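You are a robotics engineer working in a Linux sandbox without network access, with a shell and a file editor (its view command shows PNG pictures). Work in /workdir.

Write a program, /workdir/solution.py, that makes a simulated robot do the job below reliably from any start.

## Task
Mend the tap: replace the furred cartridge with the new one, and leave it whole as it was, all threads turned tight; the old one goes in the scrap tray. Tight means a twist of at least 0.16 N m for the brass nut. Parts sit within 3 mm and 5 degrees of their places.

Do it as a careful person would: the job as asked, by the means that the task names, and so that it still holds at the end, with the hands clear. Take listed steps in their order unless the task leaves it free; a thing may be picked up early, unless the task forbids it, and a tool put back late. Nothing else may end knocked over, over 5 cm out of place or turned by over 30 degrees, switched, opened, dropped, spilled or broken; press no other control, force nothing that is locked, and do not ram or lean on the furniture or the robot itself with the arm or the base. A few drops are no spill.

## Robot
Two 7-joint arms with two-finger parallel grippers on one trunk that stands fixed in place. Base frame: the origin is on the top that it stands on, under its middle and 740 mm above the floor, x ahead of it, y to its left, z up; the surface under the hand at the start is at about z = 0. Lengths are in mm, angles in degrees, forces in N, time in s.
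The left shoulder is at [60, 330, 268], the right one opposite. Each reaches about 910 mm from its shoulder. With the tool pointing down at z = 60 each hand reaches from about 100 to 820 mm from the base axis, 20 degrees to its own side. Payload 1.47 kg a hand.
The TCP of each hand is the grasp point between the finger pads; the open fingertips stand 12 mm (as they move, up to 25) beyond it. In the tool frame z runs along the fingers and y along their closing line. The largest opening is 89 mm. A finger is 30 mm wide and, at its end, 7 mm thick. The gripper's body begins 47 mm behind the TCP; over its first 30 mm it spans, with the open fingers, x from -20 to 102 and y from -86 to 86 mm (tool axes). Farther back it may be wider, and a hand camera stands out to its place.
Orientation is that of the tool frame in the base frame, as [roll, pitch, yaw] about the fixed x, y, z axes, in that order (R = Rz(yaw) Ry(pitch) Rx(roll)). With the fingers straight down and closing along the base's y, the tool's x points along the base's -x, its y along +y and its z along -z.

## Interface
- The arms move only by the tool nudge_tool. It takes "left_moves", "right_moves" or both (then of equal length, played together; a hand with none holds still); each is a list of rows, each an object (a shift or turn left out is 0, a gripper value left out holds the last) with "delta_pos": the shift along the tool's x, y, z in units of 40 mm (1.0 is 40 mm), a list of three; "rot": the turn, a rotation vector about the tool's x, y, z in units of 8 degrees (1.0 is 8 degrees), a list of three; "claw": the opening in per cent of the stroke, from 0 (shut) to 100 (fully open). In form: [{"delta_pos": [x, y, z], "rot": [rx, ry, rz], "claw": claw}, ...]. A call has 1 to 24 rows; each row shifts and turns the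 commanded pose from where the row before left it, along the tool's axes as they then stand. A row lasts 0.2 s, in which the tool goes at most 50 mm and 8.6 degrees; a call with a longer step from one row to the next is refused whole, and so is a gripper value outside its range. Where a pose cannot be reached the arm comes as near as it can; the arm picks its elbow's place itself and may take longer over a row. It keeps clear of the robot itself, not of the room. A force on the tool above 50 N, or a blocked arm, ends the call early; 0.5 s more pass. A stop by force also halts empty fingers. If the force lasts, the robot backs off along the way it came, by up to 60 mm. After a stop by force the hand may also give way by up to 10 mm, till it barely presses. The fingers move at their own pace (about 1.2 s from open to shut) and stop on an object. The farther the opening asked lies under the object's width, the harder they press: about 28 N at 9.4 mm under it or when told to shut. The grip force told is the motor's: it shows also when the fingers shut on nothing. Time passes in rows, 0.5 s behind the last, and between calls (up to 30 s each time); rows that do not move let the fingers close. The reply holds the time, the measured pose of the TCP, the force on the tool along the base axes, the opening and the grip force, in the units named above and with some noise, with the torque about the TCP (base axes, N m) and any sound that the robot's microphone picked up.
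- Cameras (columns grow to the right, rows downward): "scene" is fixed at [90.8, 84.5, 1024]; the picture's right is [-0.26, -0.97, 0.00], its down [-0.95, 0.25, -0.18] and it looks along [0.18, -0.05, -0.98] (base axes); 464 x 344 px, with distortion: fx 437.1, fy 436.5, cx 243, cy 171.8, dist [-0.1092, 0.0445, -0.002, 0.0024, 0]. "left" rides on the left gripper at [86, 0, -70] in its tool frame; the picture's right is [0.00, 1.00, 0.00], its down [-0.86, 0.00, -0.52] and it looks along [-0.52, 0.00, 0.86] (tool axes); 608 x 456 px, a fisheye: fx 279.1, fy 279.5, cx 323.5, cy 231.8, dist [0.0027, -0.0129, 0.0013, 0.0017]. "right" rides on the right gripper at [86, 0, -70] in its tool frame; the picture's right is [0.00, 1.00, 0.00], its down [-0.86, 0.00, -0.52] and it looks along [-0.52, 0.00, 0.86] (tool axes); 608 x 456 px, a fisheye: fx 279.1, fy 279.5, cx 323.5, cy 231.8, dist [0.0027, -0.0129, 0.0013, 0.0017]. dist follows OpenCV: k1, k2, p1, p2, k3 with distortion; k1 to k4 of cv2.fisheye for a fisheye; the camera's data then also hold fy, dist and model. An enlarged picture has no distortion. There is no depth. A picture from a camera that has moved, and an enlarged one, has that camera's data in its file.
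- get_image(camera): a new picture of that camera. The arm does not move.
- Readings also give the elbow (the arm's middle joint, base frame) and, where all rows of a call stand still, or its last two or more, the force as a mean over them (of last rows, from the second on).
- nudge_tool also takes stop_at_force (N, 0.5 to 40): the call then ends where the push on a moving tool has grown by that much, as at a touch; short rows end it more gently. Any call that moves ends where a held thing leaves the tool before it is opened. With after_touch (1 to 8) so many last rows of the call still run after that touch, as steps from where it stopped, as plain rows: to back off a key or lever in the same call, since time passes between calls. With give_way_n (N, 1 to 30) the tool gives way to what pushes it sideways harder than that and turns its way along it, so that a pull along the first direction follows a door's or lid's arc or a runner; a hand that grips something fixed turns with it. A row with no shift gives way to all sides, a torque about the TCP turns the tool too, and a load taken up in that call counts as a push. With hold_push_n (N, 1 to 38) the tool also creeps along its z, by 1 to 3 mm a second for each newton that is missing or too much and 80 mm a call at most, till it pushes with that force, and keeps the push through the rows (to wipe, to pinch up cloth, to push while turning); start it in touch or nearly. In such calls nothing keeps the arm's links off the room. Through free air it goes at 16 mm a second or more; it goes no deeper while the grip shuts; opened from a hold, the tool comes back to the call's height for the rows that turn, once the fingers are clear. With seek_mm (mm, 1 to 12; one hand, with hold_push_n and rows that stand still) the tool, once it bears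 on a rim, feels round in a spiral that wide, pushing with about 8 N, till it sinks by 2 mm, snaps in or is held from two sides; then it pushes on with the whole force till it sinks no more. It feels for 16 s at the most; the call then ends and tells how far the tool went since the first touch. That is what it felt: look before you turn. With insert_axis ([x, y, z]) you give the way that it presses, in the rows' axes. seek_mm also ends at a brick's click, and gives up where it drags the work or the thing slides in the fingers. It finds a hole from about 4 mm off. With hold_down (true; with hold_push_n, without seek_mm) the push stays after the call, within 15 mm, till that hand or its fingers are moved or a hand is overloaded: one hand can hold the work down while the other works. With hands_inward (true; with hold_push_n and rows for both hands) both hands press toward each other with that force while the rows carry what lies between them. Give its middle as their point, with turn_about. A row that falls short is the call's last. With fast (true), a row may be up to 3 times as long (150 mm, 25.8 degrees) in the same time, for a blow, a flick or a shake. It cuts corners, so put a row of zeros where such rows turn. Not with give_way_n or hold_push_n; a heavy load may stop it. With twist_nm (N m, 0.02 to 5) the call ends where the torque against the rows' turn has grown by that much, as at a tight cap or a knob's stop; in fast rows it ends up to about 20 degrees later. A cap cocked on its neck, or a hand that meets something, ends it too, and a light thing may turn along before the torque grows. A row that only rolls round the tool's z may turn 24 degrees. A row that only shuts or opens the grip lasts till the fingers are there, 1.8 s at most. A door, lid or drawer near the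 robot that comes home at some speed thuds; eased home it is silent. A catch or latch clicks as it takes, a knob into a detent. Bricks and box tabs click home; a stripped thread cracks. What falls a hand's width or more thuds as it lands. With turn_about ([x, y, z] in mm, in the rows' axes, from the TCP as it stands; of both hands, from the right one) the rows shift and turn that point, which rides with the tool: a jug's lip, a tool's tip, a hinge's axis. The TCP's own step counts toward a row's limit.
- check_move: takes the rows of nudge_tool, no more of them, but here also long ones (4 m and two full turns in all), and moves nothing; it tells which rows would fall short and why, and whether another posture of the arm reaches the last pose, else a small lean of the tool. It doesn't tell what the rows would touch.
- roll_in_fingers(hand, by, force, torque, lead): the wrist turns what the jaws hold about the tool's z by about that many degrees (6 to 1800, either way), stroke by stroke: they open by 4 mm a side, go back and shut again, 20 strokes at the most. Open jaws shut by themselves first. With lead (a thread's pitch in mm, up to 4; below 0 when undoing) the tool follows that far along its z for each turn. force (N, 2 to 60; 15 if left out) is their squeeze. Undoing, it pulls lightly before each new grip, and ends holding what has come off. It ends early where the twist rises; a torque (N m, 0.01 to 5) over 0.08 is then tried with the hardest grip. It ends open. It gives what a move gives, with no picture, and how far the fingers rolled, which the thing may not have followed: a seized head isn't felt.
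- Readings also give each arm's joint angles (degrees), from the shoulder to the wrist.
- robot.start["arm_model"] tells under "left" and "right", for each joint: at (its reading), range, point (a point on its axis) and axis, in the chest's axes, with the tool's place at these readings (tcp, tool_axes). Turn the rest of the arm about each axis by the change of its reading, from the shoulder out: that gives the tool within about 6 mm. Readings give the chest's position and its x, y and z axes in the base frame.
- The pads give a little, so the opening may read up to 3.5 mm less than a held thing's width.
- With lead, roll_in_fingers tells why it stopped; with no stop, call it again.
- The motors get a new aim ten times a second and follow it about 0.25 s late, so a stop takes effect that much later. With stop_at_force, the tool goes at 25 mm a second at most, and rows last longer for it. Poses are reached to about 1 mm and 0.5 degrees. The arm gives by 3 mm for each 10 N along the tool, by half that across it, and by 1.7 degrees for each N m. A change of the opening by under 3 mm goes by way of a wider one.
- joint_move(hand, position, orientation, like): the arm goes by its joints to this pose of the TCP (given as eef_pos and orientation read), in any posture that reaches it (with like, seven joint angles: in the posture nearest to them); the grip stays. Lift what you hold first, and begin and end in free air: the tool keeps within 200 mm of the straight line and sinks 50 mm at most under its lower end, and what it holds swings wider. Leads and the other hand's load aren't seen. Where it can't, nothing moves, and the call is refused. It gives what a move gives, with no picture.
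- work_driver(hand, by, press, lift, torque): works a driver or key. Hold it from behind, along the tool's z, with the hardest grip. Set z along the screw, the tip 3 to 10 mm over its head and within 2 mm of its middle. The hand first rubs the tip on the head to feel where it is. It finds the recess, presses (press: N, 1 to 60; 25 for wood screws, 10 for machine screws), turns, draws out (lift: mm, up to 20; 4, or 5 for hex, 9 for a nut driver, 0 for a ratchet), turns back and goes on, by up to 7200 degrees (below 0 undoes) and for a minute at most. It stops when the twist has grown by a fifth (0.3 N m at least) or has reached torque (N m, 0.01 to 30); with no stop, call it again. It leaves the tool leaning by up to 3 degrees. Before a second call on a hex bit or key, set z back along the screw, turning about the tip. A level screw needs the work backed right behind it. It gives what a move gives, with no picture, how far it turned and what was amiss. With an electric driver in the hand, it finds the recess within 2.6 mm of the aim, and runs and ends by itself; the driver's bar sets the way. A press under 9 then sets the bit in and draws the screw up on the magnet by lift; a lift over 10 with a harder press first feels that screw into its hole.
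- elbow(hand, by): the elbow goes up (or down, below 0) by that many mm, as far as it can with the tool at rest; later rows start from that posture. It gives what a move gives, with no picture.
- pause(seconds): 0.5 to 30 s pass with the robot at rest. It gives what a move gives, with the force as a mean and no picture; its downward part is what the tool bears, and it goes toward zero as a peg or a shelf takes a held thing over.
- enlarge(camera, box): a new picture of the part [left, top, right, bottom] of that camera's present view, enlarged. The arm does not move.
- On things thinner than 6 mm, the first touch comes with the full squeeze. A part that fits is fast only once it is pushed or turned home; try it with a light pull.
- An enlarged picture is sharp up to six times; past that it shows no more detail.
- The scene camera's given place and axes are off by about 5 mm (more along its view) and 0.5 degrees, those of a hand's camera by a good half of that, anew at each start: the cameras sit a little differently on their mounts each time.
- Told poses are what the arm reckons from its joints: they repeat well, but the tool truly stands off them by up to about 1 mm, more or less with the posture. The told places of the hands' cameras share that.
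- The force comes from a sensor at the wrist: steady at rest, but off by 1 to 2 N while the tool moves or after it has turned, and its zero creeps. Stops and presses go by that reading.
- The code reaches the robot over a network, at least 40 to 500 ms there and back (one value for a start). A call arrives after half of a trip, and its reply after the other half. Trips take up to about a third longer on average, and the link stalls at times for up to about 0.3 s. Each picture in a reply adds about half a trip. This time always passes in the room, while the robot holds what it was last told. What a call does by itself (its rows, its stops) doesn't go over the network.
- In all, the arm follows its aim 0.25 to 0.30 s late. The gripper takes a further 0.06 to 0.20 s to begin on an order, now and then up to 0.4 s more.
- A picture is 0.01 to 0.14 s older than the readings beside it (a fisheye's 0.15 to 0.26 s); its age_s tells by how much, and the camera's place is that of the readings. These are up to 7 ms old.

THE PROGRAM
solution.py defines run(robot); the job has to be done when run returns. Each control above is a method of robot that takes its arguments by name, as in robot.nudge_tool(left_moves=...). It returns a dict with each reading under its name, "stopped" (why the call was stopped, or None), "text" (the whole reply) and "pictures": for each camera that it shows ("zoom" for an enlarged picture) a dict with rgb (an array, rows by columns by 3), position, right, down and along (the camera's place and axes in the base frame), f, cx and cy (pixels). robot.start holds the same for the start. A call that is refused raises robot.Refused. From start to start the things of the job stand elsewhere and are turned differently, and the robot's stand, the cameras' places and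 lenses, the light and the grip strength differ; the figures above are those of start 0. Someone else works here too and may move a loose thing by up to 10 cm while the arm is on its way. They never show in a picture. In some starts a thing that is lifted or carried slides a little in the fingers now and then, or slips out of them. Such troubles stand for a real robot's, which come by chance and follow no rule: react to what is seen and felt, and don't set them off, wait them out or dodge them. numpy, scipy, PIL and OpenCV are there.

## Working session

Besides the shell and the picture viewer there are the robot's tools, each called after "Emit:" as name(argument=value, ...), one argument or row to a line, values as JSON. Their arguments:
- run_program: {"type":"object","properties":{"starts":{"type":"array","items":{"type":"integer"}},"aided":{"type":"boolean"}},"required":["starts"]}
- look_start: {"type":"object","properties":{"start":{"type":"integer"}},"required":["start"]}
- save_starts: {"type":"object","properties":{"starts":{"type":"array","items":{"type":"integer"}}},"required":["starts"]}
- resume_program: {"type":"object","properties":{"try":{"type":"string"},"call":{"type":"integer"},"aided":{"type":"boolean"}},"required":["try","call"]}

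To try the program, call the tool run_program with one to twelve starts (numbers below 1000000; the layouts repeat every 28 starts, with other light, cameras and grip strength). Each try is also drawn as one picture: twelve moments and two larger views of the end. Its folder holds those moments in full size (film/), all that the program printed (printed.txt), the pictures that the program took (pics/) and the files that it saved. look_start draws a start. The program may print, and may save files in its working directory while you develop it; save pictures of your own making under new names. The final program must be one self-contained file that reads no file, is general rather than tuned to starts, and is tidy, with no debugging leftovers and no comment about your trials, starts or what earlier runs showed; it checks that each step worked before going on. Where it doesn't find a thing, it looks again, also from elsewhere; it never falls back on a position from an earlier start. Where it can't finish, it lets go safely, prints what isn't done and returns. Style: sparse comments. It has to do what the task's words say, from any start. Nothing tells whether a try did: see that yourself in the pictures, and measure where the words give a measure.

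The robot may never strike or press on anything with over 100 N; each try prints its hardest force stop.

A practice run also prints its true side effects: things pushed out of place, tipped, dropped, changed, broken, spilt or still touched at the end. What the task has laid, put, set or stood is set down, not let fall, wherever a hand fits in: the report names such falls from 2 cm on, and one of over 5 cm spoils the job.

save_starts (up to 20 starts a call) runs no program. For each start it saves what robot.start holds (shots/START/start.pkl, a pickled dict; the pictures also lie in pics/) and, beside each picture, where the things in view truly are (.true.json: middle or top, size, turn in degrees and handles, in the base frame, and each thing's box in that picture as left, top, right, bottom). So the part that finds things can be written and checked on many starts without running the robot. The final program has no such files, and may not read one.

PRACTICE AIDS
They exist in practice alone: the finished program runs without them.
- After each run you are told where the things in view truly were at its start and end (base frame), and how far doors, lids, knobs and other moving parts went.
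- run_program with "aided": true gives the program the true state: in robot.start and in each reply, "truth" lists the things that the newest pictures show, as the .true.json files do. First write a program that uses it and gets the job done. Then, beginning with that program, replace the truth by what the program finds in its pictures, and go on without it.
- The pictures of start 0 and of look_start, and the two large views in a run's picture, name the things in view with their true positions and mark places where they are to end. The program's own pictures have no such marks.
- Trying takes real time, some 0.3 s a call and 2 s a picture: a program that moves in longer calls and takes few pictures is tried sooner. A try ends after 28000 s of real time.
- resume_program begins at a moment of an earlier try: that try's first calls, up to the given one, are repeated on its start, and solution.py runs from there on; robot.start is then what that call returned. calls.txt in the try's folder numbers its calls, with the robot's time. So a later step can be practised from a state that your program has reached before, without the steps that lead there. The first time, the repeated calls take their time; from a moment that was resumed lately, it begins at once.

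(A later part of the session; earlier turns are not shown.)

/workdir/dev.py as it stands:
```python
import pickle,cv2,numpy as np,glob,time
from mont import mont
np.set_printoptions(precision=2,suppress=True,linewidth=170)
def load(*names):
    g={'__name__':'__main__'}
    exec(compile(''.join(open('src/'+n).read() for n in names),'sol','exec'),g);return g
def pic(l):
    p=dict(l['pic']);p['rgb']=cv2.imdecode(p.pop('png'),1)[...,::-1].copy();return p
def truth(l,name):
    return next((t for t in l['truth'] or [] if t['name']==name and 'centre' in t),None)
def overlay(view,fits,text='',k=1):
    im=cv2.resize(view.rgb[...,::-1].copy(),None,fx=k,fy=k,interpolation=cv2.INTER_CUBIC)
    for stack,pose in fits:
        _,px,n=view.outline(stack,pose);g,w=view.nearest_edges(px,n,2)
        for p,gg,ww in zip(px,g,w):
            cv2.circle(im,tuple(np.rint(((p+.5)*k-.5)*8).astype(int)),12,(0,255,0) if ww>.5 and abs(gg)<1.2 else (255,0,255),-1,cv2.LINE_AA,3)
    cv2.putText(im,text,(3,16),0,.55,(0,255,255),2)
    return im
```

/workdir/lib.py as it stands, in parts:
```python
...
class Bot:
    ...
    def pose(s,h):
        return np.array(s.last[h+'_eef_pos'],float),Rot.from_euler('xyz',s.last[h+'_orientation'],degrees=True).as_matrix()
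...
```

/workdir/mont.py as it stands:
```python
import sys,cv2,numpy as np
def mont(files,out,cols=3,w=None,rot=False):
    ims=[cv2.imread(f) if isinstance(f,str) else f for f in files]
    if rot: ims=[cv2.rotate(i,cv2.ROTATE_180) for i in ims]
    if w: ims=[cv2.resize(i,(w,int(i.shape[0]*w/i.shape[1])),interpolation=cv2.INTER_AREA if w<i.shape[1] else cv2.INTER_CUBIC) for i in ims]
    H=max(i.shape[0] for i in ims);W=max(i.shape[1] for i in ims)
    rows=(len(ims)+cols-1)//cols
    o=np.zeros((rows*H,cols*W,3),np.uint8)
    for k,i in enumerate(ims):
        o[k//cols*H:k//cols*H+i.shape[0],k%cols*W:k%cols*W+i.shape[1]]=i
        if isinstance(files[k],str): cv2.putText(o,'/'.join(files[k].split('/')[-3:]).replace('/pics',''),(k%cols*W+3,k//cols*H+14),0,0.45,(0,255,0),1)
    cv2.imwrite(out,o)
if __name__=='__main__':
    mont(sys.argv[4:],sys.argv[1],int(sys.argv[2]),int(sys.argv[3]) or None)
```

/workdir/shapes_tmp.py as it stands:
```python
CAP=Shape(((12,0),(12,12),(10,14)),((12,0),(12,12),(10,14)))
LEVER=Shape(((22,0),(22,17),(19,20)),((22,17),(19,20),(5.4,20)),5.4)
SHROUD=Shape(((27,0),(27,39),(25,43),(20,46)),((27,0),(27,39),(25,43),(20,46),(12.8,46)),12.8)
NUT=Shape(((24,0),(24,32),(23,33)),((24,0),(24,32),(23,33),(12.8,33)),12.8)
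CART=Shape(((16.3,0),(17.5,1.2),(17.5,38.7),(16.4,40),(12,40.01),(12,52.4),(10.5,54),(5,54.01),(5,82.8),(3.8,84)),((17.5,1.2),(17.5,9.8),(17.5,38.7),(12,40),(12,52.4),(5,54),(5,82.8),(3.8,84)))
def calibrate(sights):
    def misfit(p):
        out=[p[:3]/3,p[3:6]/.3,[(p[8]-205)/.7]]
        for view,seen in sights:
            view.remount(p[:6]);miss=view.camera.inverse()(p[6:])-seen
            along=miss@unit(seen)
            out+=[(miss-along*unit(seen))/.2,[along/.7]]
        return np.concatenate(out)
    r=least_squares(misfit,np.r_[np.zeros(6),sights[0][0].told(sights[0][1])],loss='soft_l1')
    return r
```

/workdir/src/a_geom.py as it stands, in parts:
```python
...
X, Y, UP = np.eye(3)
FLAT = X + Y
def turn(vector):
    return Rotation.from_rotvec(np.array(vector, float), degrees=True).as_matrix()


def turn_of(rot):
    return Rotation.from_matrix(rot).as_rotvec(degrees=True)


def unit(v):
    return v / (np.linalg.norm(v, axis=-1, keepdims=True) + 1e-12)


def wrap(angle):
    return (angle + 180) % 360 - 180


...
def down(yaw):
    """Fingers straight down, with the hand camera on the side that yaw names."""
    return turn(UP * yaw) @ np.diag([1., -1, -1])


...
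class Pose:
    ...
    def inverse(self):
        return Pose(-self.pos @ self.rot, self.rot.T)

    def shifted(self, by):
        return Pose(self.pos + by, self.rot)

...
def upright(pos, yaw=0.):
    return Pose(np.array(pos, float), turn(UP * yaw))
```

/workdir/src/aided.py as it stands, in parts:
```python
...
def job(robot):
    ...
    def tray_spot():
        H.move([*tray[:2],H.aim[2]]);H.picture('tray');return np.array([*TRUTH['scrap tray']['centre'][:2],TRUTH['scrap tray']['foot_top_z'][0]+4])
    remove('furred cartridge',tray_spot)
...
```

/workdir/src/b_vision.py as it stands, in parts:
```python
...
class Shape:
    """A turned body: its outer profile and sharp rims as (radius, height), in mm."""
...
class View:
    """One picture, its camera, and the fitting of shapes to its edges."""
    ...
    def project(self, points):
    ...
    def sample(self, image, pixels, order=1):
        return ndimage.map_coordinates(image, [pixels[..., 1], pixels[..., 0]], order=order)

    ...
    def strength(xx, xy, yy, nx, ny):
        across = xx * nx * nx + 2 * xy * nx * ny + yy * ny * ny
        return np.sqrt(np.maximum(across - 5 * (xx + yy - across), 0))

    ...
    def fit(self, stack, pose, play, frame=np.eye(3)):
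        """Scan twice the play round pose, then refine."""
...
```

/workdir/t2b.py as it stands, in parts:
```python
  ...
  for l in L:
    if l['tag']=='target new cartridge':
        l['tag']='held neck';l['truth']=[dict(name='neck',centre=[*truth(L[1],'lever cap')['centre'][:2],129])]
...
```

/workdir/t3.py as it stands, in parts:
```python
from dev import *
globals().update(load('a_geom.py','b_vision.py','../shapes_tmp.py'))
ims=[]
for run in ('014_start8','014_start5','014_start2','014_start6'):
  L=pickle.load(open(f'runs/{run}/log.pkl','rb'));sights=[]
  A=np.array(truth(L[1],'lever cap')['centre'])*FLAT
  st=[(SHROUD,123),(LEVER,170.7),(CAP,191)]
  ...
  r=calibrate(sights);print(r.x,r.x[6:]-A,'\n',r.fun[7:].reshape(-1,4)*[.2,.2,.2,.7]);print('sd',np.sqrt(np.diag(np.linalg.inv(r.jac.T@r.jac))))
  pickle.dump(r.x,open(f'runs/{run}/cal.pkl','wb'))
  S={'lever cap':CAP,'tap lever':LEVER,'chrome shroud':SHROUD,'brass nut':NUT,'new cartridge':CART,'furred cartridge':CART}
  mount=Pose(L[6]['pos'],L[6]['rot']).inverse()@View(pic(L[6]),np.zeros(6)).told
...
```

View /workdir/v/a.png

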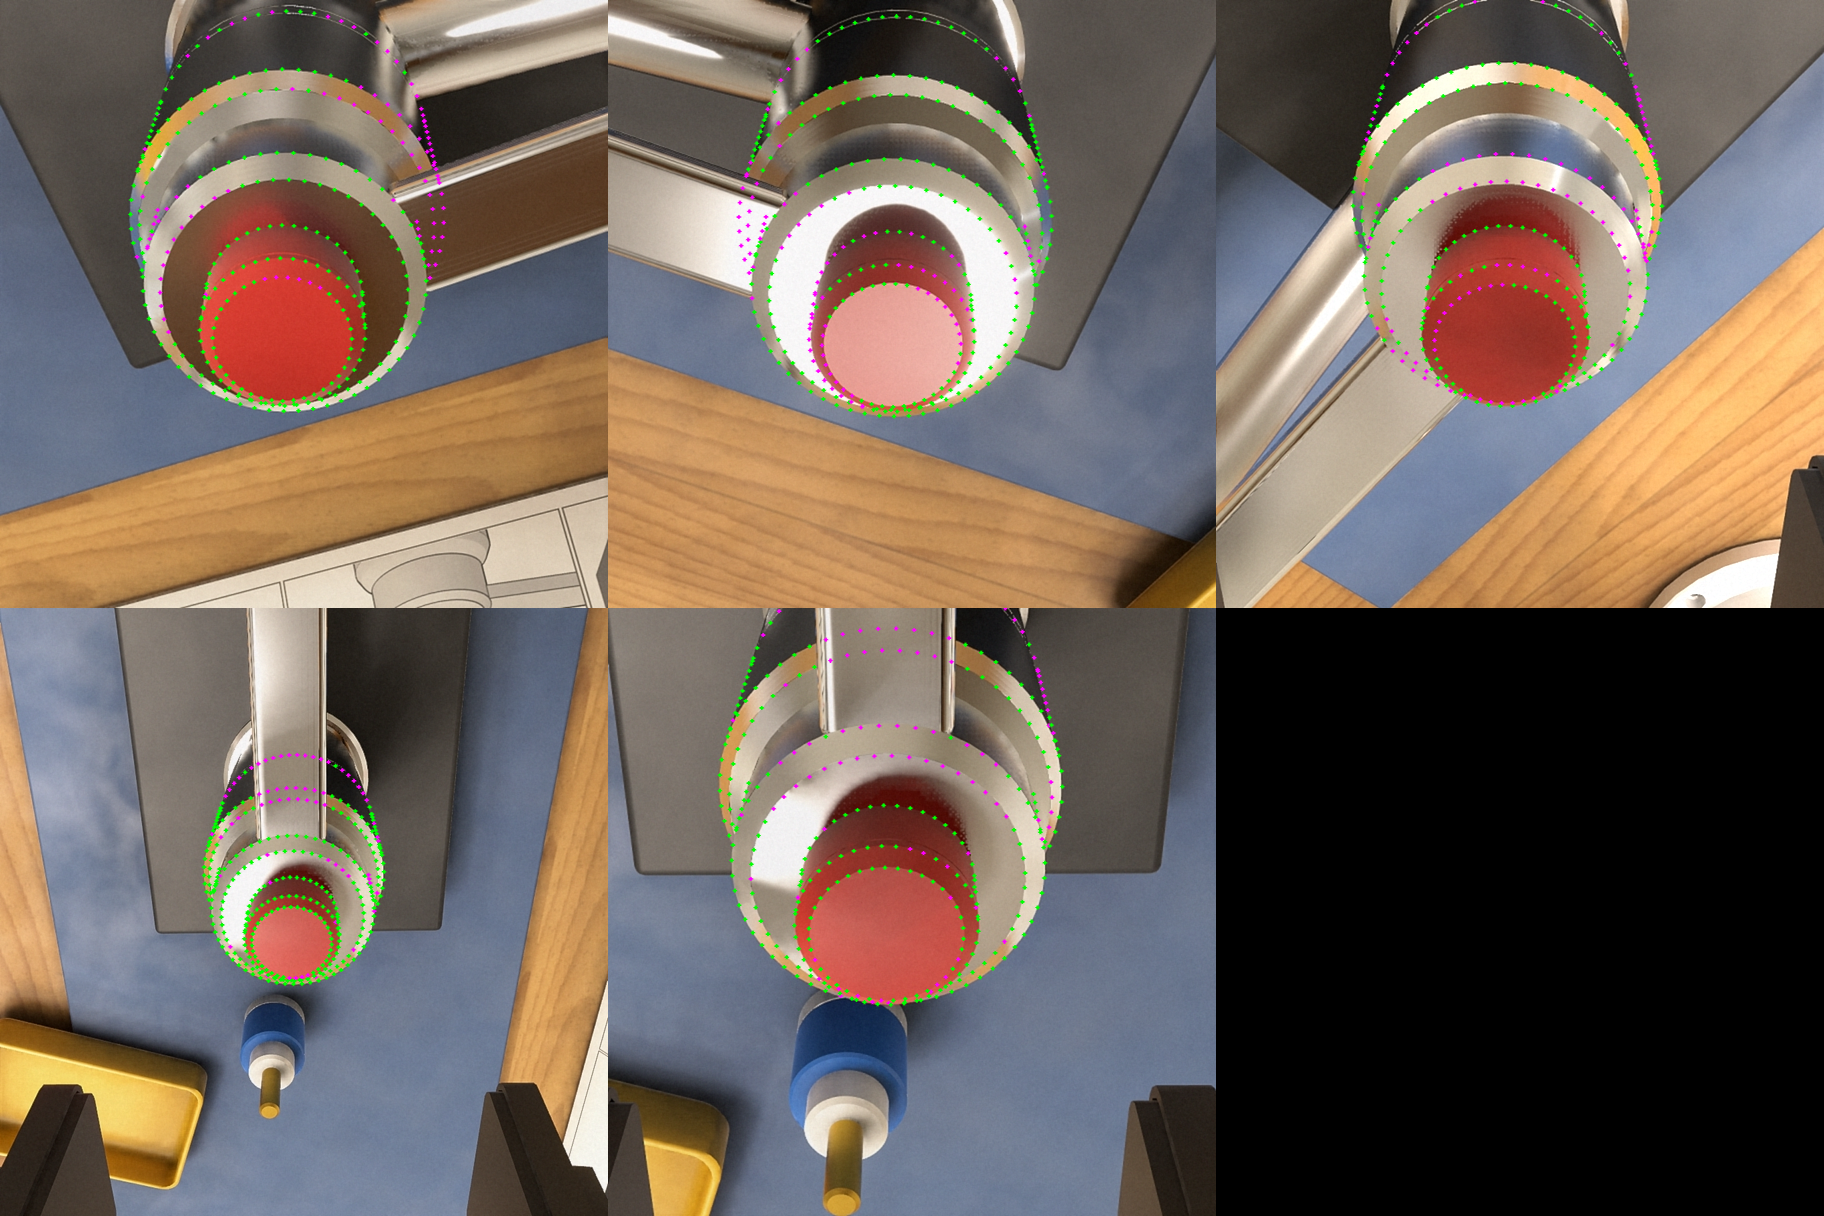

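```bash
cd /workdir; cat > t4.py <<'E'
from dev import *
from scipy import ndimage
globals().update(load('a_geom.py','b_vision.py','../shapes_tmp.py'))
def ring_acc(v,pose,zs,rs):
    a=np.linspace(0,2*np.pi,120,endpoint=False);A=np.zeros((len(zs),len(rs)))
    d=np.c_[np.cos(a),np.sin(a),0*a];tn=np.c_[-np.sin(a),np.cos(a),0*a]
    for k,z in enumerate(zs):
        P=rs[:,None,None]*d+UP*z;px=v.project(pose(P));al=unit(v.project(pose(P+.1*tn))-px)
        s=v.strength(*(v.sample(q,px) for q in v.tensor),-al[...,1],al[...,0]);A[k]=(s/(s+.03)).mean(1)
    return A
def line_acc(v,pose,zs,ys,x0,x1,swap=False):
    xs=np.linspace(x0,x1,30);A=np.zeros((len(zs),len(ys)))
    for k,z in enumerate(zs):
        P=np.stack(np.broadcast_arrays(xs[None],ys[:,None],z),-1).astype(float);t=X
        if swap:P=P[...,[1,0,2]];t=Y
        px=v.project(pose(P));al=unit(v.project(pose(P+.1*t))-px)
        s=v.strength(*(v.sample(q,px) for q in v.tensor),-al[...,1],al[...,0]);A[k]=(s/(s+.03)).mean(1)
    return A
def peaks(n,As,zs,rs,k=10):
    A=np.mean(As,0);m=(A==ndimage.maximum_filter(A,7));ij=np.argwhere(m);ij=ij[np.argsort(-A[m])][:k]
    print(n,len(As),[(round(float(rs[j]),2),round(float(zs[i]),1),round(float(A[i,j]),2)) for i,j in ij.tolist()])
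acc={k:[] for k in 'nut neck hand hend plate pend'.split()}
G=dict(nut=(np.arange(-2,35,.1),np.arange(10,26,.05)),neck=(np.arange(116,137,.1),np.arange(15,29,.05)),hand=(np.arange(5,21,.2),np.arange(-12,12,.1)),hend=(np.arange(5,21,.2),np.arange(80,100,.2)),plate=(np.arange(40,52,.5),np.arange(-80,80,.5)),pend=(np.arange(40,52,.5),np.arange(-120,120,.5)))
for run in ('014_start8','014_start5','014_start2','014_start6'):
  L=pickle.load(open(f'runs/{run}/log.pkl','rb'));cal=pickle.load(open(f'runs/{run}/cal.pkl','rb'));A=cal[6:]*FLAT
  yaw=truth(L[1],'lever cap')['yaw']+180
  for i,l in enumerate(L):
    v=View(pic(l),cal[:6])
    if l['tag']=='find brass nut':
        p=np.array(truth(l,'brass nut')['centre'],float);p[2]=0 if p[2]<100 else 127.4
        NUT=Shape(((23.8,0),(23.8,32),(22.8,33)),((22.8,33),(12.65,33)),12.6)
        f=v.fit([(NUT,0)],upright(p),[2,2,0,0,0,0]);print(run,'nut',truth(l,'brass nut')['foot_top_z'],f.match);acc['nut'].append(ring_acc(v,f.pose,*G['nut']));peaks('n',acc['nut'][-1:],*G['nut'],6)
    if l['tag']=='target new cartridge':
        NECK=Shape(((27,100),(27,123),(20,123.01),(20,135)),((19,135),(27,123)),18)
        f=v.fit([(NECK,0)],upright(A),[1,1,0,0,0,0]);print(run,'neck',f.pose.pos-A,f.match);acc['neck'].append(ring_acc(v,f.pose,*G['neck']))
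    if l['tag'] in('calib','tapwide','end','find lever cap'):
        LV=replace(LEVER,lines=(((24,9,15),(85,9,15)),((24,-9,15),(85,-9,15))))
        p=v.fit([(LV,0)],upright(A+UP*170.7,yaw),[1,1,0,1,1,1]).pose
        print(run,l['tag'],'%.2f'%wrap(p.yaw-yaw),turn_of(upright(A,yaw).rot.T@p.rot))
        acc['hand'].append(line_acc(v,p,*G['hand'],25,60));acc['hend'].append(line_acc(v,p,*G['hend'],-7,7,True))
        acc['plate'].append(line_acc(v,upright(A,yaw),*G['plate'],-60,60));acc['pend'].append(line_acc(v,upright(A,yaw),*G['pend'],-60,60,True))
for k in acc:peaks(k,acc[k],*G[k],14)
E
python3 t4.py
```

```text
014_start8 calib 0.23 [0.19 0.55 0.23]
014_start8 calib 0.40 [0.55 0.89 0.39]
014_start8 calib 0.23 [0.49 0.34 0.23]
014_start8 calib 0.15 [-0.06  1.25  0.15]
014_start8 tapwide -0.06 [-0.12  0.45 -0.06]
014_start8 find lever cap 0.17 [-0.01  1.26  0.17]
014_start8 nut [127.0, 160.0] 0.5046865363017357
n 1 [(23.75, 32.0, 0.62), (22.9, 33.3, 0.54), (12.75, 33.1, 0.41), (23.55, 0.0, 0.29), (11.0, 29.7, 0.24), (25.45, 29.3, 0.22)]
014_start8 neck [ 0.59 -0.2   0.  ] 0.6370988232115724
014_start8 nut [0.0, 33.0] 0.7341979609589354
n 1 [(12.6, 32.9, 0.79), (23.8, 32.1, 0.49), (22.85, 33.2, 0.45), (23.05, -1.8, 0.36), (11.45, 30.2, 0.31), (10.45, 28.2, 0.25)]
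014_start8 find lever cap 0.00 [0. 0. 0.]
014_start8 end 0.87 [-0.04  1.03  0.87]
014_start5 calib -0.07 [ 0.01  0.5  -0.07]
014_start5 calib 0.29 [0.29 0.87 0.29]
014_start5 calib 0.07 [0.44 0.62 0.07]
014_start5 calib 0.11 [-0.21  0.75  0.11]
014_start5 tapwide -0.21 [-0.23  0.36 -0.21]
014_start5 find lever cap 0.16 [-0.17  0.88  0.16]
014_start5 nut [127.0, 160.0] 0.4861771931681461
n 1 [(23.7, 31.8, 0.59), (22.8, 33.1, 0.45), (12.7, 32.8, 0.42), (23.7, -0.1, 0.27), (23.95, 0.8, 0.26), (23.4, -1.2, 0.26)]
014_start5 neck [0.12 0.06 0.  ] 0.6075674427146911
014_start5 nut [0.0, 33.0] 0.6767855544135271
n 1 [(12.6, 32.8, 0.78), (23.75, 31.9, 0.5), (22.75, 33.1, 0.4), (23.05, -2.0, 0.34), (23.8, 0.4, 0.23), (19.5, 3.6, 0.21)]
014_start5 find lever cap 0.00 [0. 0. 0.]
014_start5 end 0.35 [-0.22  0.63  0.35]
014_start2 calib -0.50 [-0.29  0.78 -0.49]
014_start2 calib -0.13 [ 0.33  0.82 -0.14]
014_start2 calib -0.42 [ 0.08  0.46 -0.42]
014_start2 calib -0.53 [-0.3   0.82 -0.53]
014_start2 tapwide -0.72 [-0.2   0.19 -0.72]
014_start2 find lever cap -0.26 [-0.08  1.12 -0.26]
014_start6 calib 0.31 [0.6  0.79 0.31]
014_start6 calib 0.47 [0.37 0.8  0.47]
014_start6 calib 0.37 [-0.18  0.84  0.37]
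014_start6 calib 0.22 [0.17 0.75 0.22]
014_start6 tapwide -0.12 [-0.33  0.34 -0.12]
014_start6 find lever cap 0.31 [0.19 0.83 0.3 ]
nut 4 [(12.65, 32.8, 0.6), (23.75, 31.9, 0.54), (22.8, 33.2, 0.45), (23.05, -2.0, 0.3), (23.65, 0.1, 0.25), (10.45, 28.3, 0.23), (25.2, 4.8, 0.17), (14.7, 11.8, 0.16), (19.75, 22.6, 0.16), (25.75, 6.5, 0.16), (20.05, 22.2, 0.15), (15.05, 11.2, 0.15), (15.45, 10.7, 0.14), (13.75, 13.4, 0.14)]
neck 2 [(19.1, 134.9, 0.73), (26.95, 122.9, 0.68), (20.35, 135.7, 0.64), (17.95, 133.6, 0.64), (20.25, 134.8, 0.64), (19.85, 132.6, 0.59), (18.55, 136.8, 0.58), (17.3, 125.6, 0.56), (18.6, 131.6, 0.56), (19.4, 136.9, 0.56), (17.35, 117.0, 0.53), (19.3, 129.7, 0.52), (18.0, 123.4, 0.52), (16.85, 127.1, 0.52)]
hand 28 [(-9.0, 15.0, 0.54), (-9.1, 12.8, 0.49), (-7.9, 17.6, 0.49), (-8.0, 15.6, 0.47), (-8.7, 20.2, 0.47), (-8.6, 16.8, 0.46), (-8.1, 12.4, 0.44), (9.0, 15.2, 0.43), (7.7, 18.0, 0.43), (9.0, 12.6, 0.4), (-8.2, 10.2, 0.39), (7.7, 15.6, 0.39), (-7.2, 13.4, 0.39), (-7.3, 10.0, 0.39)]
hend 28 [(88.8, 5.0, 0.05), (88.8, 9.2, 0.05), (88.8, 11.6, 0.05), (88.6, 14.2, 0.05), (88.6, 16.2, 0.05), (88.6, 17.6, 0.05), (87.2, 5.6, 0.04), (87.2, 10.6, 0.04), (87.2, 17.6, 0.04), (84.8, 8.2, 0.0), (84.8, 7.0, 0.0), (84.8, 13.2, 0.0), (84.8, 14.6, 0.0), (84.8, 20.0, 0.0)]
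plate 28 [(69.0, 49.5, 0.26), (70.0, 45.0, 0.26), (70.5, 43.0, 0.25), (-13.5, 51.5, 0.2), (-14.0, 49.0, 0.2), (-14.0, 46.0, 0.19), (-14.5, 40.0, 0.19), (16.5, 44.0, 0.17), (14.0, 51.5, 0.17), (14.5, 40.0, 0.16), (-69.0, 50.5, 0.16), (-69.5, 48.0, 0.16), (-71.0, 41.0, 0.15), (-79.5, 40.0, 0.1)]
pend 28 [(-75.5, 45.5, 0.18), (-106.0, 45.0, 0.08), (-108.0, 42.0, 0.08), (-102.0, 51.5, 0.08), (73.0, 51.5, 0.07), (-120.0, 42.5, 0.06), (-114.5, 49.0, 0.06), (76.0, 45.0, 0.06), (-58.5, 44.5, 0.04), (-56.0, 51.0, 0.04), (-56.5, 49.0, 0.04), (-60.5, 40.0, 0.04), (-49.0, 46.0, 0.04), (-51.5, 40.0, 0.03)]
```

```bash
cd /workdir; python3 - <<'E'
import pickle,numpy as np
for s in range(14):
    d=pickle.load(open(f'shots/{s}/start.pkl','rb'))
    print(s,d['right_eef_pos'],d['right_orientation'],[int(j) for j in d['right_joint angles']],d['left_eef_pos'],d['left_orientation'],d['chest position'],d['pictures']['scene']['position'])
print(d.keys());print(d['arm_model']['right'])
E
grep -n "SEAT\|OFFSET" -B3 runs/014_start5/printed.txt | cut -c1-260 | head -60
```

```text
0 [390.9, -10.9, 398.2] [-180.0, 0.0, -179.9] [38, -2, 5, 91, 0, 90, -136] [338.2, 315.8, 389.0] [180.0, 0.0, -179.9] [0.1, -0.1, 268.1] [  90.8   84.5 1024. ]
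1 [462.8, 7.5, 335.7] [-180.0, 0.0, -180.0] [29, 9, 11, 87, -2, 82, -138] [297.7, 254.5, 400.4] [-179.9, 0.0, -180.0] [0.2, -0.1, 267.9] [ 18.8 -52.9 986.9]
2 [364.0, -145.6, 414.0] [180.0, 0.0, 180.0] [57, -22, -19, 107, -7, 94, -141] [360.9, 150.9, 352.5] [180.0, 0.0, -180.0] [0.0, -0.1, 268.0] [ 27.9 154.2 926.1]
3 [327.3, -329.9, 356.9] [-180.0, 0.0, 180.0] [82, -67, -36, 126, -36, 111, -129] [294.5, 444.1, 406.1] [-179.9, 0.1, 180.0] [-0.1, -0.0, 267.9] [-230.7 -498.   733.7]
4 [380.0, -94.8, 406.3] [180.0, 0.2, -180.0] [43, -14, -6, 102, -1, 91, -142] [341.9, 189.7, 387.4] [179.9, -0.1, -180.0] [0.1, 0.0, 267.8] [  90.  -649.8  513.6]
5 [392.0, -3.2, 393.7] [180.0, 0.0, 180.0] [38, -1, 6, 90, 0, 90, -135] [373.1, 464.1, 387.1] [-180.0, 0.0, -179.9] [-0.2, 0.1, 267.6] [ 81.2  74.9 984.6]
6 [371.3, -123.5, 404.7] [-179.8, -0.1, 180.0] [55, -19, -17, 106, -5, 92, -140] [403.3, 226.9, 314.9] [180.0, 0.0, -180.0] [0.1, -0.1, 268.1] [  66.  -182.1  954.2]
7 [317.0, -46.3, 372.2] [180.0, 0.0, 180.0] [41, -18, 4, 111, 1, 86, -133] [374.5, 270.6, 347.2] [180.0, 0.0, 179.8] [0.0, -0.1, 267.8] [-94.7  14.2 786.9]
8 [387.0, 57.4, 327.3] [-180.0, 0.0, 180.0] [43, 5, 6, 94, 0, 80, -129] [363.5, 527.8, 332.1] [180.0, 0.0, 180.0] [-0.0, 0.1, 268.1] [-194.1 -291.5  749. ]
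9 [383.1, -79.7, 321.8] [-179.9, 0.0, -179.9] [44, -13, -5, 115, -1, 77, -141] [390.3, 247.9, 352.7] [-180.0, 0.0, 180.0] [0.1, -0.0, 268.0] [-91.6 558.  703.3]
10 [462.1, -24.5, 322.9] [180.0, 0.0, -180.0] [27, 5, 9, 95, 0, 79, -142] [262.4, 675.8, 374.5] [-180.0, 0.0, -180.0] [0.0, -0.1, 267.9] [  91.2  314.6 1087. ]
11 [355.5, -163.7, 338.2] [-180.0, 0.0, -179.9] [62, -30, -25, 124, -12, 84, -137] [408.9, 216.9, 320.1] [-180.0, 0.0, 180.0] [-0.0, 0.0, 267.9] [  6.3 135.9 974.2]
12 [376.5, -109.1, 370.0] [180.0, 0.0, -180.0] [52, -18, -14, 111, -4, 86, -140] [380.3, 262.4, 376.3] [180.0, 0.1, 179.9] [-0.0, 0.1, 267.9] [ -21.5  246.  1287.9]
13 [377.5, -103.3, 404.8] [-180.0, 0.0, -180.0] [51, -15, -13, 103, -3, 91, -141] [331.9, 207.7, 386.1] [-180.0, 0.0, -179.9] [-0.0, -0.0, 268.0] [-85.4  93.4 952.5]
dict_keys(['stopped', 'text', 'clock', 'left_eef_pos', 'left_orientation', 'left_contact_force', 'left_moment', 'left_width', 'left_grip_force', 'left_joint angles', 'left_elbow', 'right_eef_pos', 'right_orientation', 'right_contact_force', 'right_moment', 'right_width', 'right_grip_force', 'right_joint angles', 'right_elbow', 'chest position', 'chest axes', 'pictures', 'arm_model'])
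{'at': [51.89, -15.74, -13.29, 103.58, -3.61, 91.73, -141.03], 'range': [[-175.0, 175.0], [-116.0, 118.0], [-175.0, 175.0], [-3.0, 181.0], [-175.0, 175.0], [-95.0, 178.0], [-175.0, 175.0]], 'point': [[60.0, -330.0, 0.0], [60.0, -330.0, 0.0], [10.9, -392.6, 282.0], [50.8, -361.3, 295.9], [318.1, -151.2, 383.7], [318.1, -151.2, 383.7], [377.3, -103.5, 286.8]], 'axis': [[0.0, 0.0, 1.0], [-0.7868, 0.6172, 0.0], [-0.1675, -0.2135, 0.9625], [-0.6292, 0.7747, 0.0624], [0.7771, 0.6287, 0.0307], [-0.6289, 0.7775, -0.0005], [0.0007, -0.0001, -1.0]], 'slides': [False, False, False, False, False, False, False], 'tcp': [377.4, -103.5, 137.0], 'tool_axes': [[-1.0, -0.0001, -0.0007], [-0.0001, 1.0, -0.0001], [0.0007, -0.0001, -1.0]]}
122- 250.0 r move   [230.1   7.5 263.4] e [ 0.17 -0.55  0.5 ] [-180.0, -0.1, 95.1] F [-0.2  0.2 -1.3] M [-0.03 -0.03  0.  ] w 34.8 J [37, -20, 22, 130, 8, 69, -39] 
123- 252.8 r move   [386.6 174.8 262.7] e [ 0.42 -0.3  -0.2 ] [-180.0, -0.1, 95.1] F [-0.3  0.1 -1. ] M [-0.02 -0.05  0.  ] w 34.8 J [39, 27, 23, 77, -10, 77, -31] 
124-   PIC 18 held new cartridge [('tap', [379.0, 247.0, 72.0], -85.0, 0), ('new', [386.0, 175.0, 256.0], -106.0, 0), ('shroud', [340.0, -170.0, 23.0], -85.0, 0), ('lever', [416.0, -136.0, 10.0], -85.0, 0), ('nut', [380.0, -239.0, 17.0], -63.0, 0), ('cap', [34
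125:OFFSET new cartridge [ 0.25 -0.58 48.7 ] 0 -21.0
--
127- 256.1 r move   [384.5 199.8 263. ] e [-0.1   0.    0.15] [-180.0, -0.1, 95.1] F [ 0.1 -0.1 -0.6] M [0.01 0.   0.  ] w 34.8 J [42, 32, 23, 69, -12, 80, -30] 
128- 259.1 r move   [384.8 199.5 187.9] e [ 0.2 -0.3  0. ] [-180.0, -0.1, 95.1] F [-0.2 -0.1 -0.9] M [ 0.01 -0.04  0.01] w 34.8 J [41, 33, 23, 80, -13, 69, -29] 
129- 261.2 r move   [384.6 200.1 180.6] e [ 0.   0.3 20.7] [-180.0, -0.1, 95.1] F [-0.5 -0.3 -0.2] M [ 0.01 -0.03 -0.01] w 34.8 J [41, 33, 23, 80, -13, 68, -28] stopped in row 6 (right hand): the force on the tool changed by as much as was asked; the commanded
130:SEAT new cartridge 15.699999999999989
--
139- 281.3 r move   [ 379.7 -238.4  251.1] e [-0.2   0.72 -0.14] [179.9, 0.0, 94.9] F [-0.2  0.  -1.1] M [ 0.   -0.02 -0.02] w 47.6 J [15, -27, 0, 139, 0, 68, -78] 
140- 284.9 r move   [386.5 175.1 251.2] e [ 0.32  0.   -0.04] [179.9, 0.0, 94.9] F [-0.1 -0.5 -1.3] M [ 0.07 -0.01 -0.01] w 47.6 J [39, 27, 24, 78, -11, 76, -31] 
141-   PIC 21 held brass nut [('tap', [379.0, 247.0, 72.0], -85.0, 0), ('new', [384.0, 200.0, 159.0], -100.0, 0), ('shroud', [340.0, -170.0, 23.0], -85.0, 0), ('lever', [416.0, -136.0, 10.0], -85.0, 0), ('nut', [386.0, 175.0, 230.0], -63.0, 0), ('cap', [340.0,
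142:OFFSET brass nut [-0.06 -0.51 37.7 ] 0 22.0
--
145- 290.0 r move   [385.2 199.7 242.5] e [ 0.7  -0.4   0.26] [179.9, 0.0, 94.9] F [-0.3 -0.3 -1.1] M [ 0.05 -0.05 -0.01] w 47.6 J [42, 32, 23, 72, -12, 77, -29] 
146- 295.8 r move   [384.4 200.2 182.3] e [-0.1   0.1  23.66] [179.9, 0.0, 94.9] F [-0.1  0.2 -1.4] M [-0.03 -0.02  0.  ] w 47.6 J [41, 33, 23, 80, -13, 68, -28] 
147- 298.1 r move   [383.9 200.  169.4] e [-0.6  -0.1  10.76] [-180.0, 0.0, 94.9] F [0.5 0.2 0.2] M [-0.07  0.12  0.02] w 47.6 J [41, 34, 23, 81, -14, 66, -28] stopped in row 7 (right hand): the force on the tool changed by as much as was asked; the commanded 
148:SEAT brass nut 5.760000000000019
--
192- 410.4 r move   [ 341.1 -170.2  258.3] e [ 0.88 -0.12  0.9 ] [-179.8, 0.2, 95.0] F [ 0.6 -0.1 -0.6] M [0.02 0.09 0.  ] w 54.0 J [20, -30, 8, 139, 4, 70, -69] 
193- 413.8 r move   [386.4 175.1 257.9] e [0.22 0.   0.5 ] [179.7, 0.1, 95.0] F [ 1.  -0.5 -0.7] M [0.07 0.14 0.  ] w 54.0 J [38, 27, 26, 77, -12, 77, -30] 
194-   PIC 24 held chrome shroud [('tap', [379.0, 247.0, 72.0], -85.0, 0), ('new', [384.0, 200.0, 159.0], -100.0, 0), ('shroud', [386.0, 175.0, 238.0], -85.0, 0), ('lever', [416.0, -136.0, 10.0], -85.0, 0), ('nut', [384.0, 200.0, 144.0], -64.0, 0), ('cap', [34
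195:OFFSET chrome shroud [-0.06 -0.41 42.9 ] 0 0.0
--
197- 417.0 r move   [384.5 200.4 257.4] e [ 0.1   0.3  -0.12] [179.8, 0.1, 95.0] F [ 0.3  0.2 -0.6] M [-0.03  0.04  0.  ] w 54.0 J [41, 32, 25, 70, -14, 80, -29] 
198- 418.8 r move   [384.  200.3 248.7] e [-0.4  0.2  0.3] [179.8, 0.1, 95.0] F [ 0.6  0.1 -0.8] M [-0.01  0.09  0.  ] w 54.0 J [41, 32, 25, 71, -14, 78, -28] 
199- 424.3 r move   [384.1 200.3 201.6] e [-0.3  0.2 41.2] [179.8, 0.1, 95.0] F [-0.1 -0.3  0.2] M [-0.03  0.    0.  ] w 54.0 J [40, 33, 25, 78, -14, 71, -28] stopped in row 22 (right hand): the force on the tool changed by as much as was asked; the commanded 
200:SEAT chrome shroud 36.19999999999999
--
209- 444.0 r move   [ 419.5 -170.   240.4] e [ 0.48 -0.07 -0.4 ] [-179.8, 0.0, 95.0] F [-0.1  0.2 -1.1] M [-0.04 -0.03  0.  ] w 43.9 J [13, -15, 10, 130, 3, 64, -73] 
210- 447.4 r move   [386.  175.  240.5] e [-0.18 -0.1  -0.3 ] [179.9, 0.0, 95.0] F [-0.4  0.  -0.8] M [-0.01 -0.07 -0.01] w 43.9 J [37, 27, 26, 80, -12, 74, -30] 
211-   PIC 27 held tap lever [('tap', [379.0, 247.0, 72.0], -85.0, 0), ('new', [384.0, 200.0, 159.0], -100.0, 0), ('shroud', [384.0, 199.0, 146.0], -86.0, 0), ('lever', [382.0, 208.0, 225.0], -84.0, 0), ('cap', [340.0, -70.0, 15.0], -85.0, 0), ('furred', [411.
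212:OFFSET tap lever [-0.77 -0.52 25.5 ] 0 1.0
--
214- 450.6 r move   [384.6 200.8 240.1] e [ 0.15 -0.01 -0.63] [179.9, 0.0, 95.0] F [-0.2  0.4 -1. ] M [-0.08 -0.04  0.  ] w 43.9 J [40, 33, 26, 72, -14, 77, -28] 
215- 452.4 r move   [384.3 200.9 231.6] e [-0.15  0.09 -0.2 ] [180.0, 0.1, 95.0] F [-0.2  0.4 -0.8] M [-0.07 -0.04  0.  ] w 43.9 J [40, 33, 26, 74, -14, 76, -28] 
216- 456.7 r move   [384.1 201.2 196.5] e [-0.35  0.39  5.  ] [180.0, 0.0, 95.0] F [ 0.  -0.2  0.4] M [-0.01  0.03  0.  ] w 43.9 J [40, 34, 26, 78, -15, 70, -27] stopped in row 17 (right hand): the force on the tool changed by as much as was asked; the command
217:SEAT tap lever 0.0
--
226- 475.2 r move   [340.1 -70.  242.6] e [ 0.15 -0.08 -0.2 ] [-179.9, 0.0, 95.0] F [ 0.2  0.1 -0.2] M [-0.01  0.03 -0.01] w 24.1 J [22, -18, 18, 132, 6, 65, -57] 
227- 477.9 r move   [386.7 174.5 242.6] e [ 0.52 -0.6  -0.2 ] [-179.9, 0.0, 95.0] F [-0.3 -0.4 -0.5] M [ 0.05 -0.04 -0.01] w 24.1 J [36, 28, 27, 79, -13, 75, -30] 
228-   PIC 30 held lever cap [('tap', [379.0, 247.0, 72.0], -85.0, 0), ('new', [384.0, 200.0, 159.0], -100.0, 0), ('shroud', [384.0, 200.0, 146.0], -86.0, 0), ('lever', [381.0, 235.0, 181.0], -85.0, 0), ('cap', [386.0, 174.0, 222.0], -85.0, 0), ('furred', [411
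229:OFFSET lever cap [-0.44 -0.74 27.6 ] 0 0.0
--
231- 481.3 r move   [384.8 200.5 242.1] e [ 0.1   0.   -0.65] [-179.9, 0.0, 95.0] F [0.2 0.1 0. ] M [-0.02  0.03  0.  ] w 24.1 J [40, 33, 27, 72, -14, 78, -28] 
232- 483.0 r move   [384.5 200.4 233.7] e [-0.2 -0.1 -0.1] [-179.9, 0.0, 95.0] F [ 0.  -0.5 -0.1] M [0.08 0.   0.  ] w 24.1 J [39, 33, 27, 73, -14, 76, -28] 
233- 487.6 r move   [384.6 200.7 220. ] e [-0.1  0.2  6.2] [-179.9, 0.0, 95.0] F [-0.5  0.   0.8] M [-0.04 -0.04 -0.01] w 24.1 J [39, 33, 27, 75, -15, 74, -28] stopped in row 18 (right hand): the force on the tool changed by as much as was asked; the commanded
234:SEAT lever cap 1.1999999999999886
```

```bash
cd /workdir; cat > src/c_hand.py <<'E'
class Failed(Exception):
    """A step cannot be finished."""


class Slipped(Exception):
    """The part is not, or no longer, properly in the fingers."""


def overhang(opening):
    """How far the fingertips stand beyond the TCP."""
    return float(np.interp(opening, [0, 10, 24, 35, 44, 54, 70, 89], [24.6, 25.3, 25.3, 24.9, 23.8, 22.4, 18.8, 12.2]))


class Hand:
    """Moves in base coordinates, tracking the commanded pose that the rows are relative to."""

    def __init__(self, robot, side):
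        self.robot, self.side = robot, side
        self.held_width = None
        self.mount_error = np.zeros(6)
        self.read(robot.start)
        self.resync()
        self.lens = View(robot.start['pictures'][side], self.mount_error)
        self.mount = self.pose.inverse() @ self.lens.told

    def read(self, reply):
        def value(key):
            return np.array(reply[f'{self.side}_{key}'], float)

        self.pose = Pose(value('eef_pos'), Rotation.from_euler('xyz', value('orientation'), degrees=True).as_matrix())
        self.force, self.moment = value('contact_force'), value('moment')
        self.width, self.wrist = float(value('width')), value('joint angles')[6]
        self.text = reply['text']

    def resync(self):
        self.aim, self.trust = self.pose, 1

    def play(self, rows, **options):
        """Returns whether the rows were stopped early."""
        for i in range(0, len(rows), 24):
            reply = self.robot.nudge_tool(**{f'{self.side}_moves': rows[i:i + 24]}, **options)
            self.read(reply)
            if reply['stopped']:
                self.resync()
                break
        return bool(reply['stopped'])

    def rows(self, start, goal, step):
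        shift, spin = goal.pos - start.pos, turn_of(start.rot.T @ goal.rot)
        roll_only = np.linalg.norm(shift) < 2 and np.linalg.norm(spin[:2]) < 1
        count = max(np.linalg.norm(shift) / step, np.linalg.norm(spin) / (20 if roll_only else 8), 1e-6)
        tail = [.4, .15, .04] if step > 6 and count > .3 else []
        body = max(count - sum(tail), 0)
        parts = np.array([body / np.ceil(body) for _ in range(int(np.ceil(body)))] + tail)
        rows, rot = [], start.rot
        for part in parts / parts.sum():
            rows.append({'delta_pos': (rot.T @ shift * part / 40).tolist(), 'rot': (spin * part / 8).tolist()})
            rot = rot @ turn(spin * part)
        return rows

    def move(self, pos, rot=None, step=40, opening=None, settle=0, free=True, **options):
        goal = Pose(np.array(pos, float), self.aim.rot if rot is None else rot)
        rows = self.rows(self.aim, goal, step) + [{'delta_pos': [0, 0, 0]}] * settle
        if opening is not None:
            rows[0]['claw'] = min(100, opening / .89)
        self.aim = goal
        stopped = self.play(rows, **options)
        if free and not stopped:
            self.trust = min(self.trust + 1, 4)
            self.aim = Pose(goal.pos + (self.pose.pos - goal.pos) / self.trust,
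                            goal.rot @ turn(turn_of(goal.rot.T @ self.pose.rot) / self.trust))
        return stopped

    def picture(self):
        return View(self.robot.get_image(camera=self.side)['pictures'][self.side], self.mount_error)

    def zoom(self, point, radius):
        local = (self.pose @ self.mount).inverse()(point)
        size = np.array(self.lens.rgb.shape[1::-1])
        half = np.clip(self.lens.focal[0] * np.arctan(radius / np.linalg.norm(local)), 40, 190)
        middle = np.clip(self.lens.project(self.lens.told(local)), half, size - half)
        box = [int(v) for v in (*(middle - half), *(middle + half))]
        return View(self.robot.enlarge(camera=self.side, box=box)['pictures']['zoom'], self.mount_error)


E
cat > src/x_survey.py <<'E'
import pickle
np.set_printoptions(precision=1,suppress=True,linewidth=160)
def run(robot):
    L,H=Hand(robot,'left'),Hand(robot,'right')
    L.move([260,560,400],down(180))
    R=down(180)@turn([0,20,0])
    for y in (60,-220):
        H.move([330,y,400],R,settle=1);print(H.pose.pos,H.wrist);H.picture()
        H.zoom(np.array([290,y,0.]),230)
    if robot.start['right_eef_pos'][1]>-20:
      H.move([330,-220,300],down(120))
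      for x,y in ((300,-100),(300,-250),(420,-200),(420,-350),(200,-50),(200,100),(500,-350)):
        for yaw in (0,45,90,135,-45,-90,-135):
            a=Pose(np.array([x,y,150.]),down(yaw)@turn([0,-20,0]));b=a.shifted(-UP*125)
            c=Pose(a.pos,down(yaw)@turn([0,70,0]));d=c.shifted(-UP*115)
            rows=[];s=H.aim
            for g in (a,b,a,c,d):
                rows.append({'delta_pos':(s.rot.T@(g.pos-s.pos)/40).tolist(),'rot':(turn_of(s.rot.T@g.rot)/8).tolist()});s=g
            r=robot.check_move(right_moves=rows);print(x,y,yaw,{k:v for k,v in r.items() if k not in('pictures','truth')})
E
cat src/a_geom.py src/b_vision.py src/c_hand.py src/x_survey.py > solution.py
```

```text
(no output)
```

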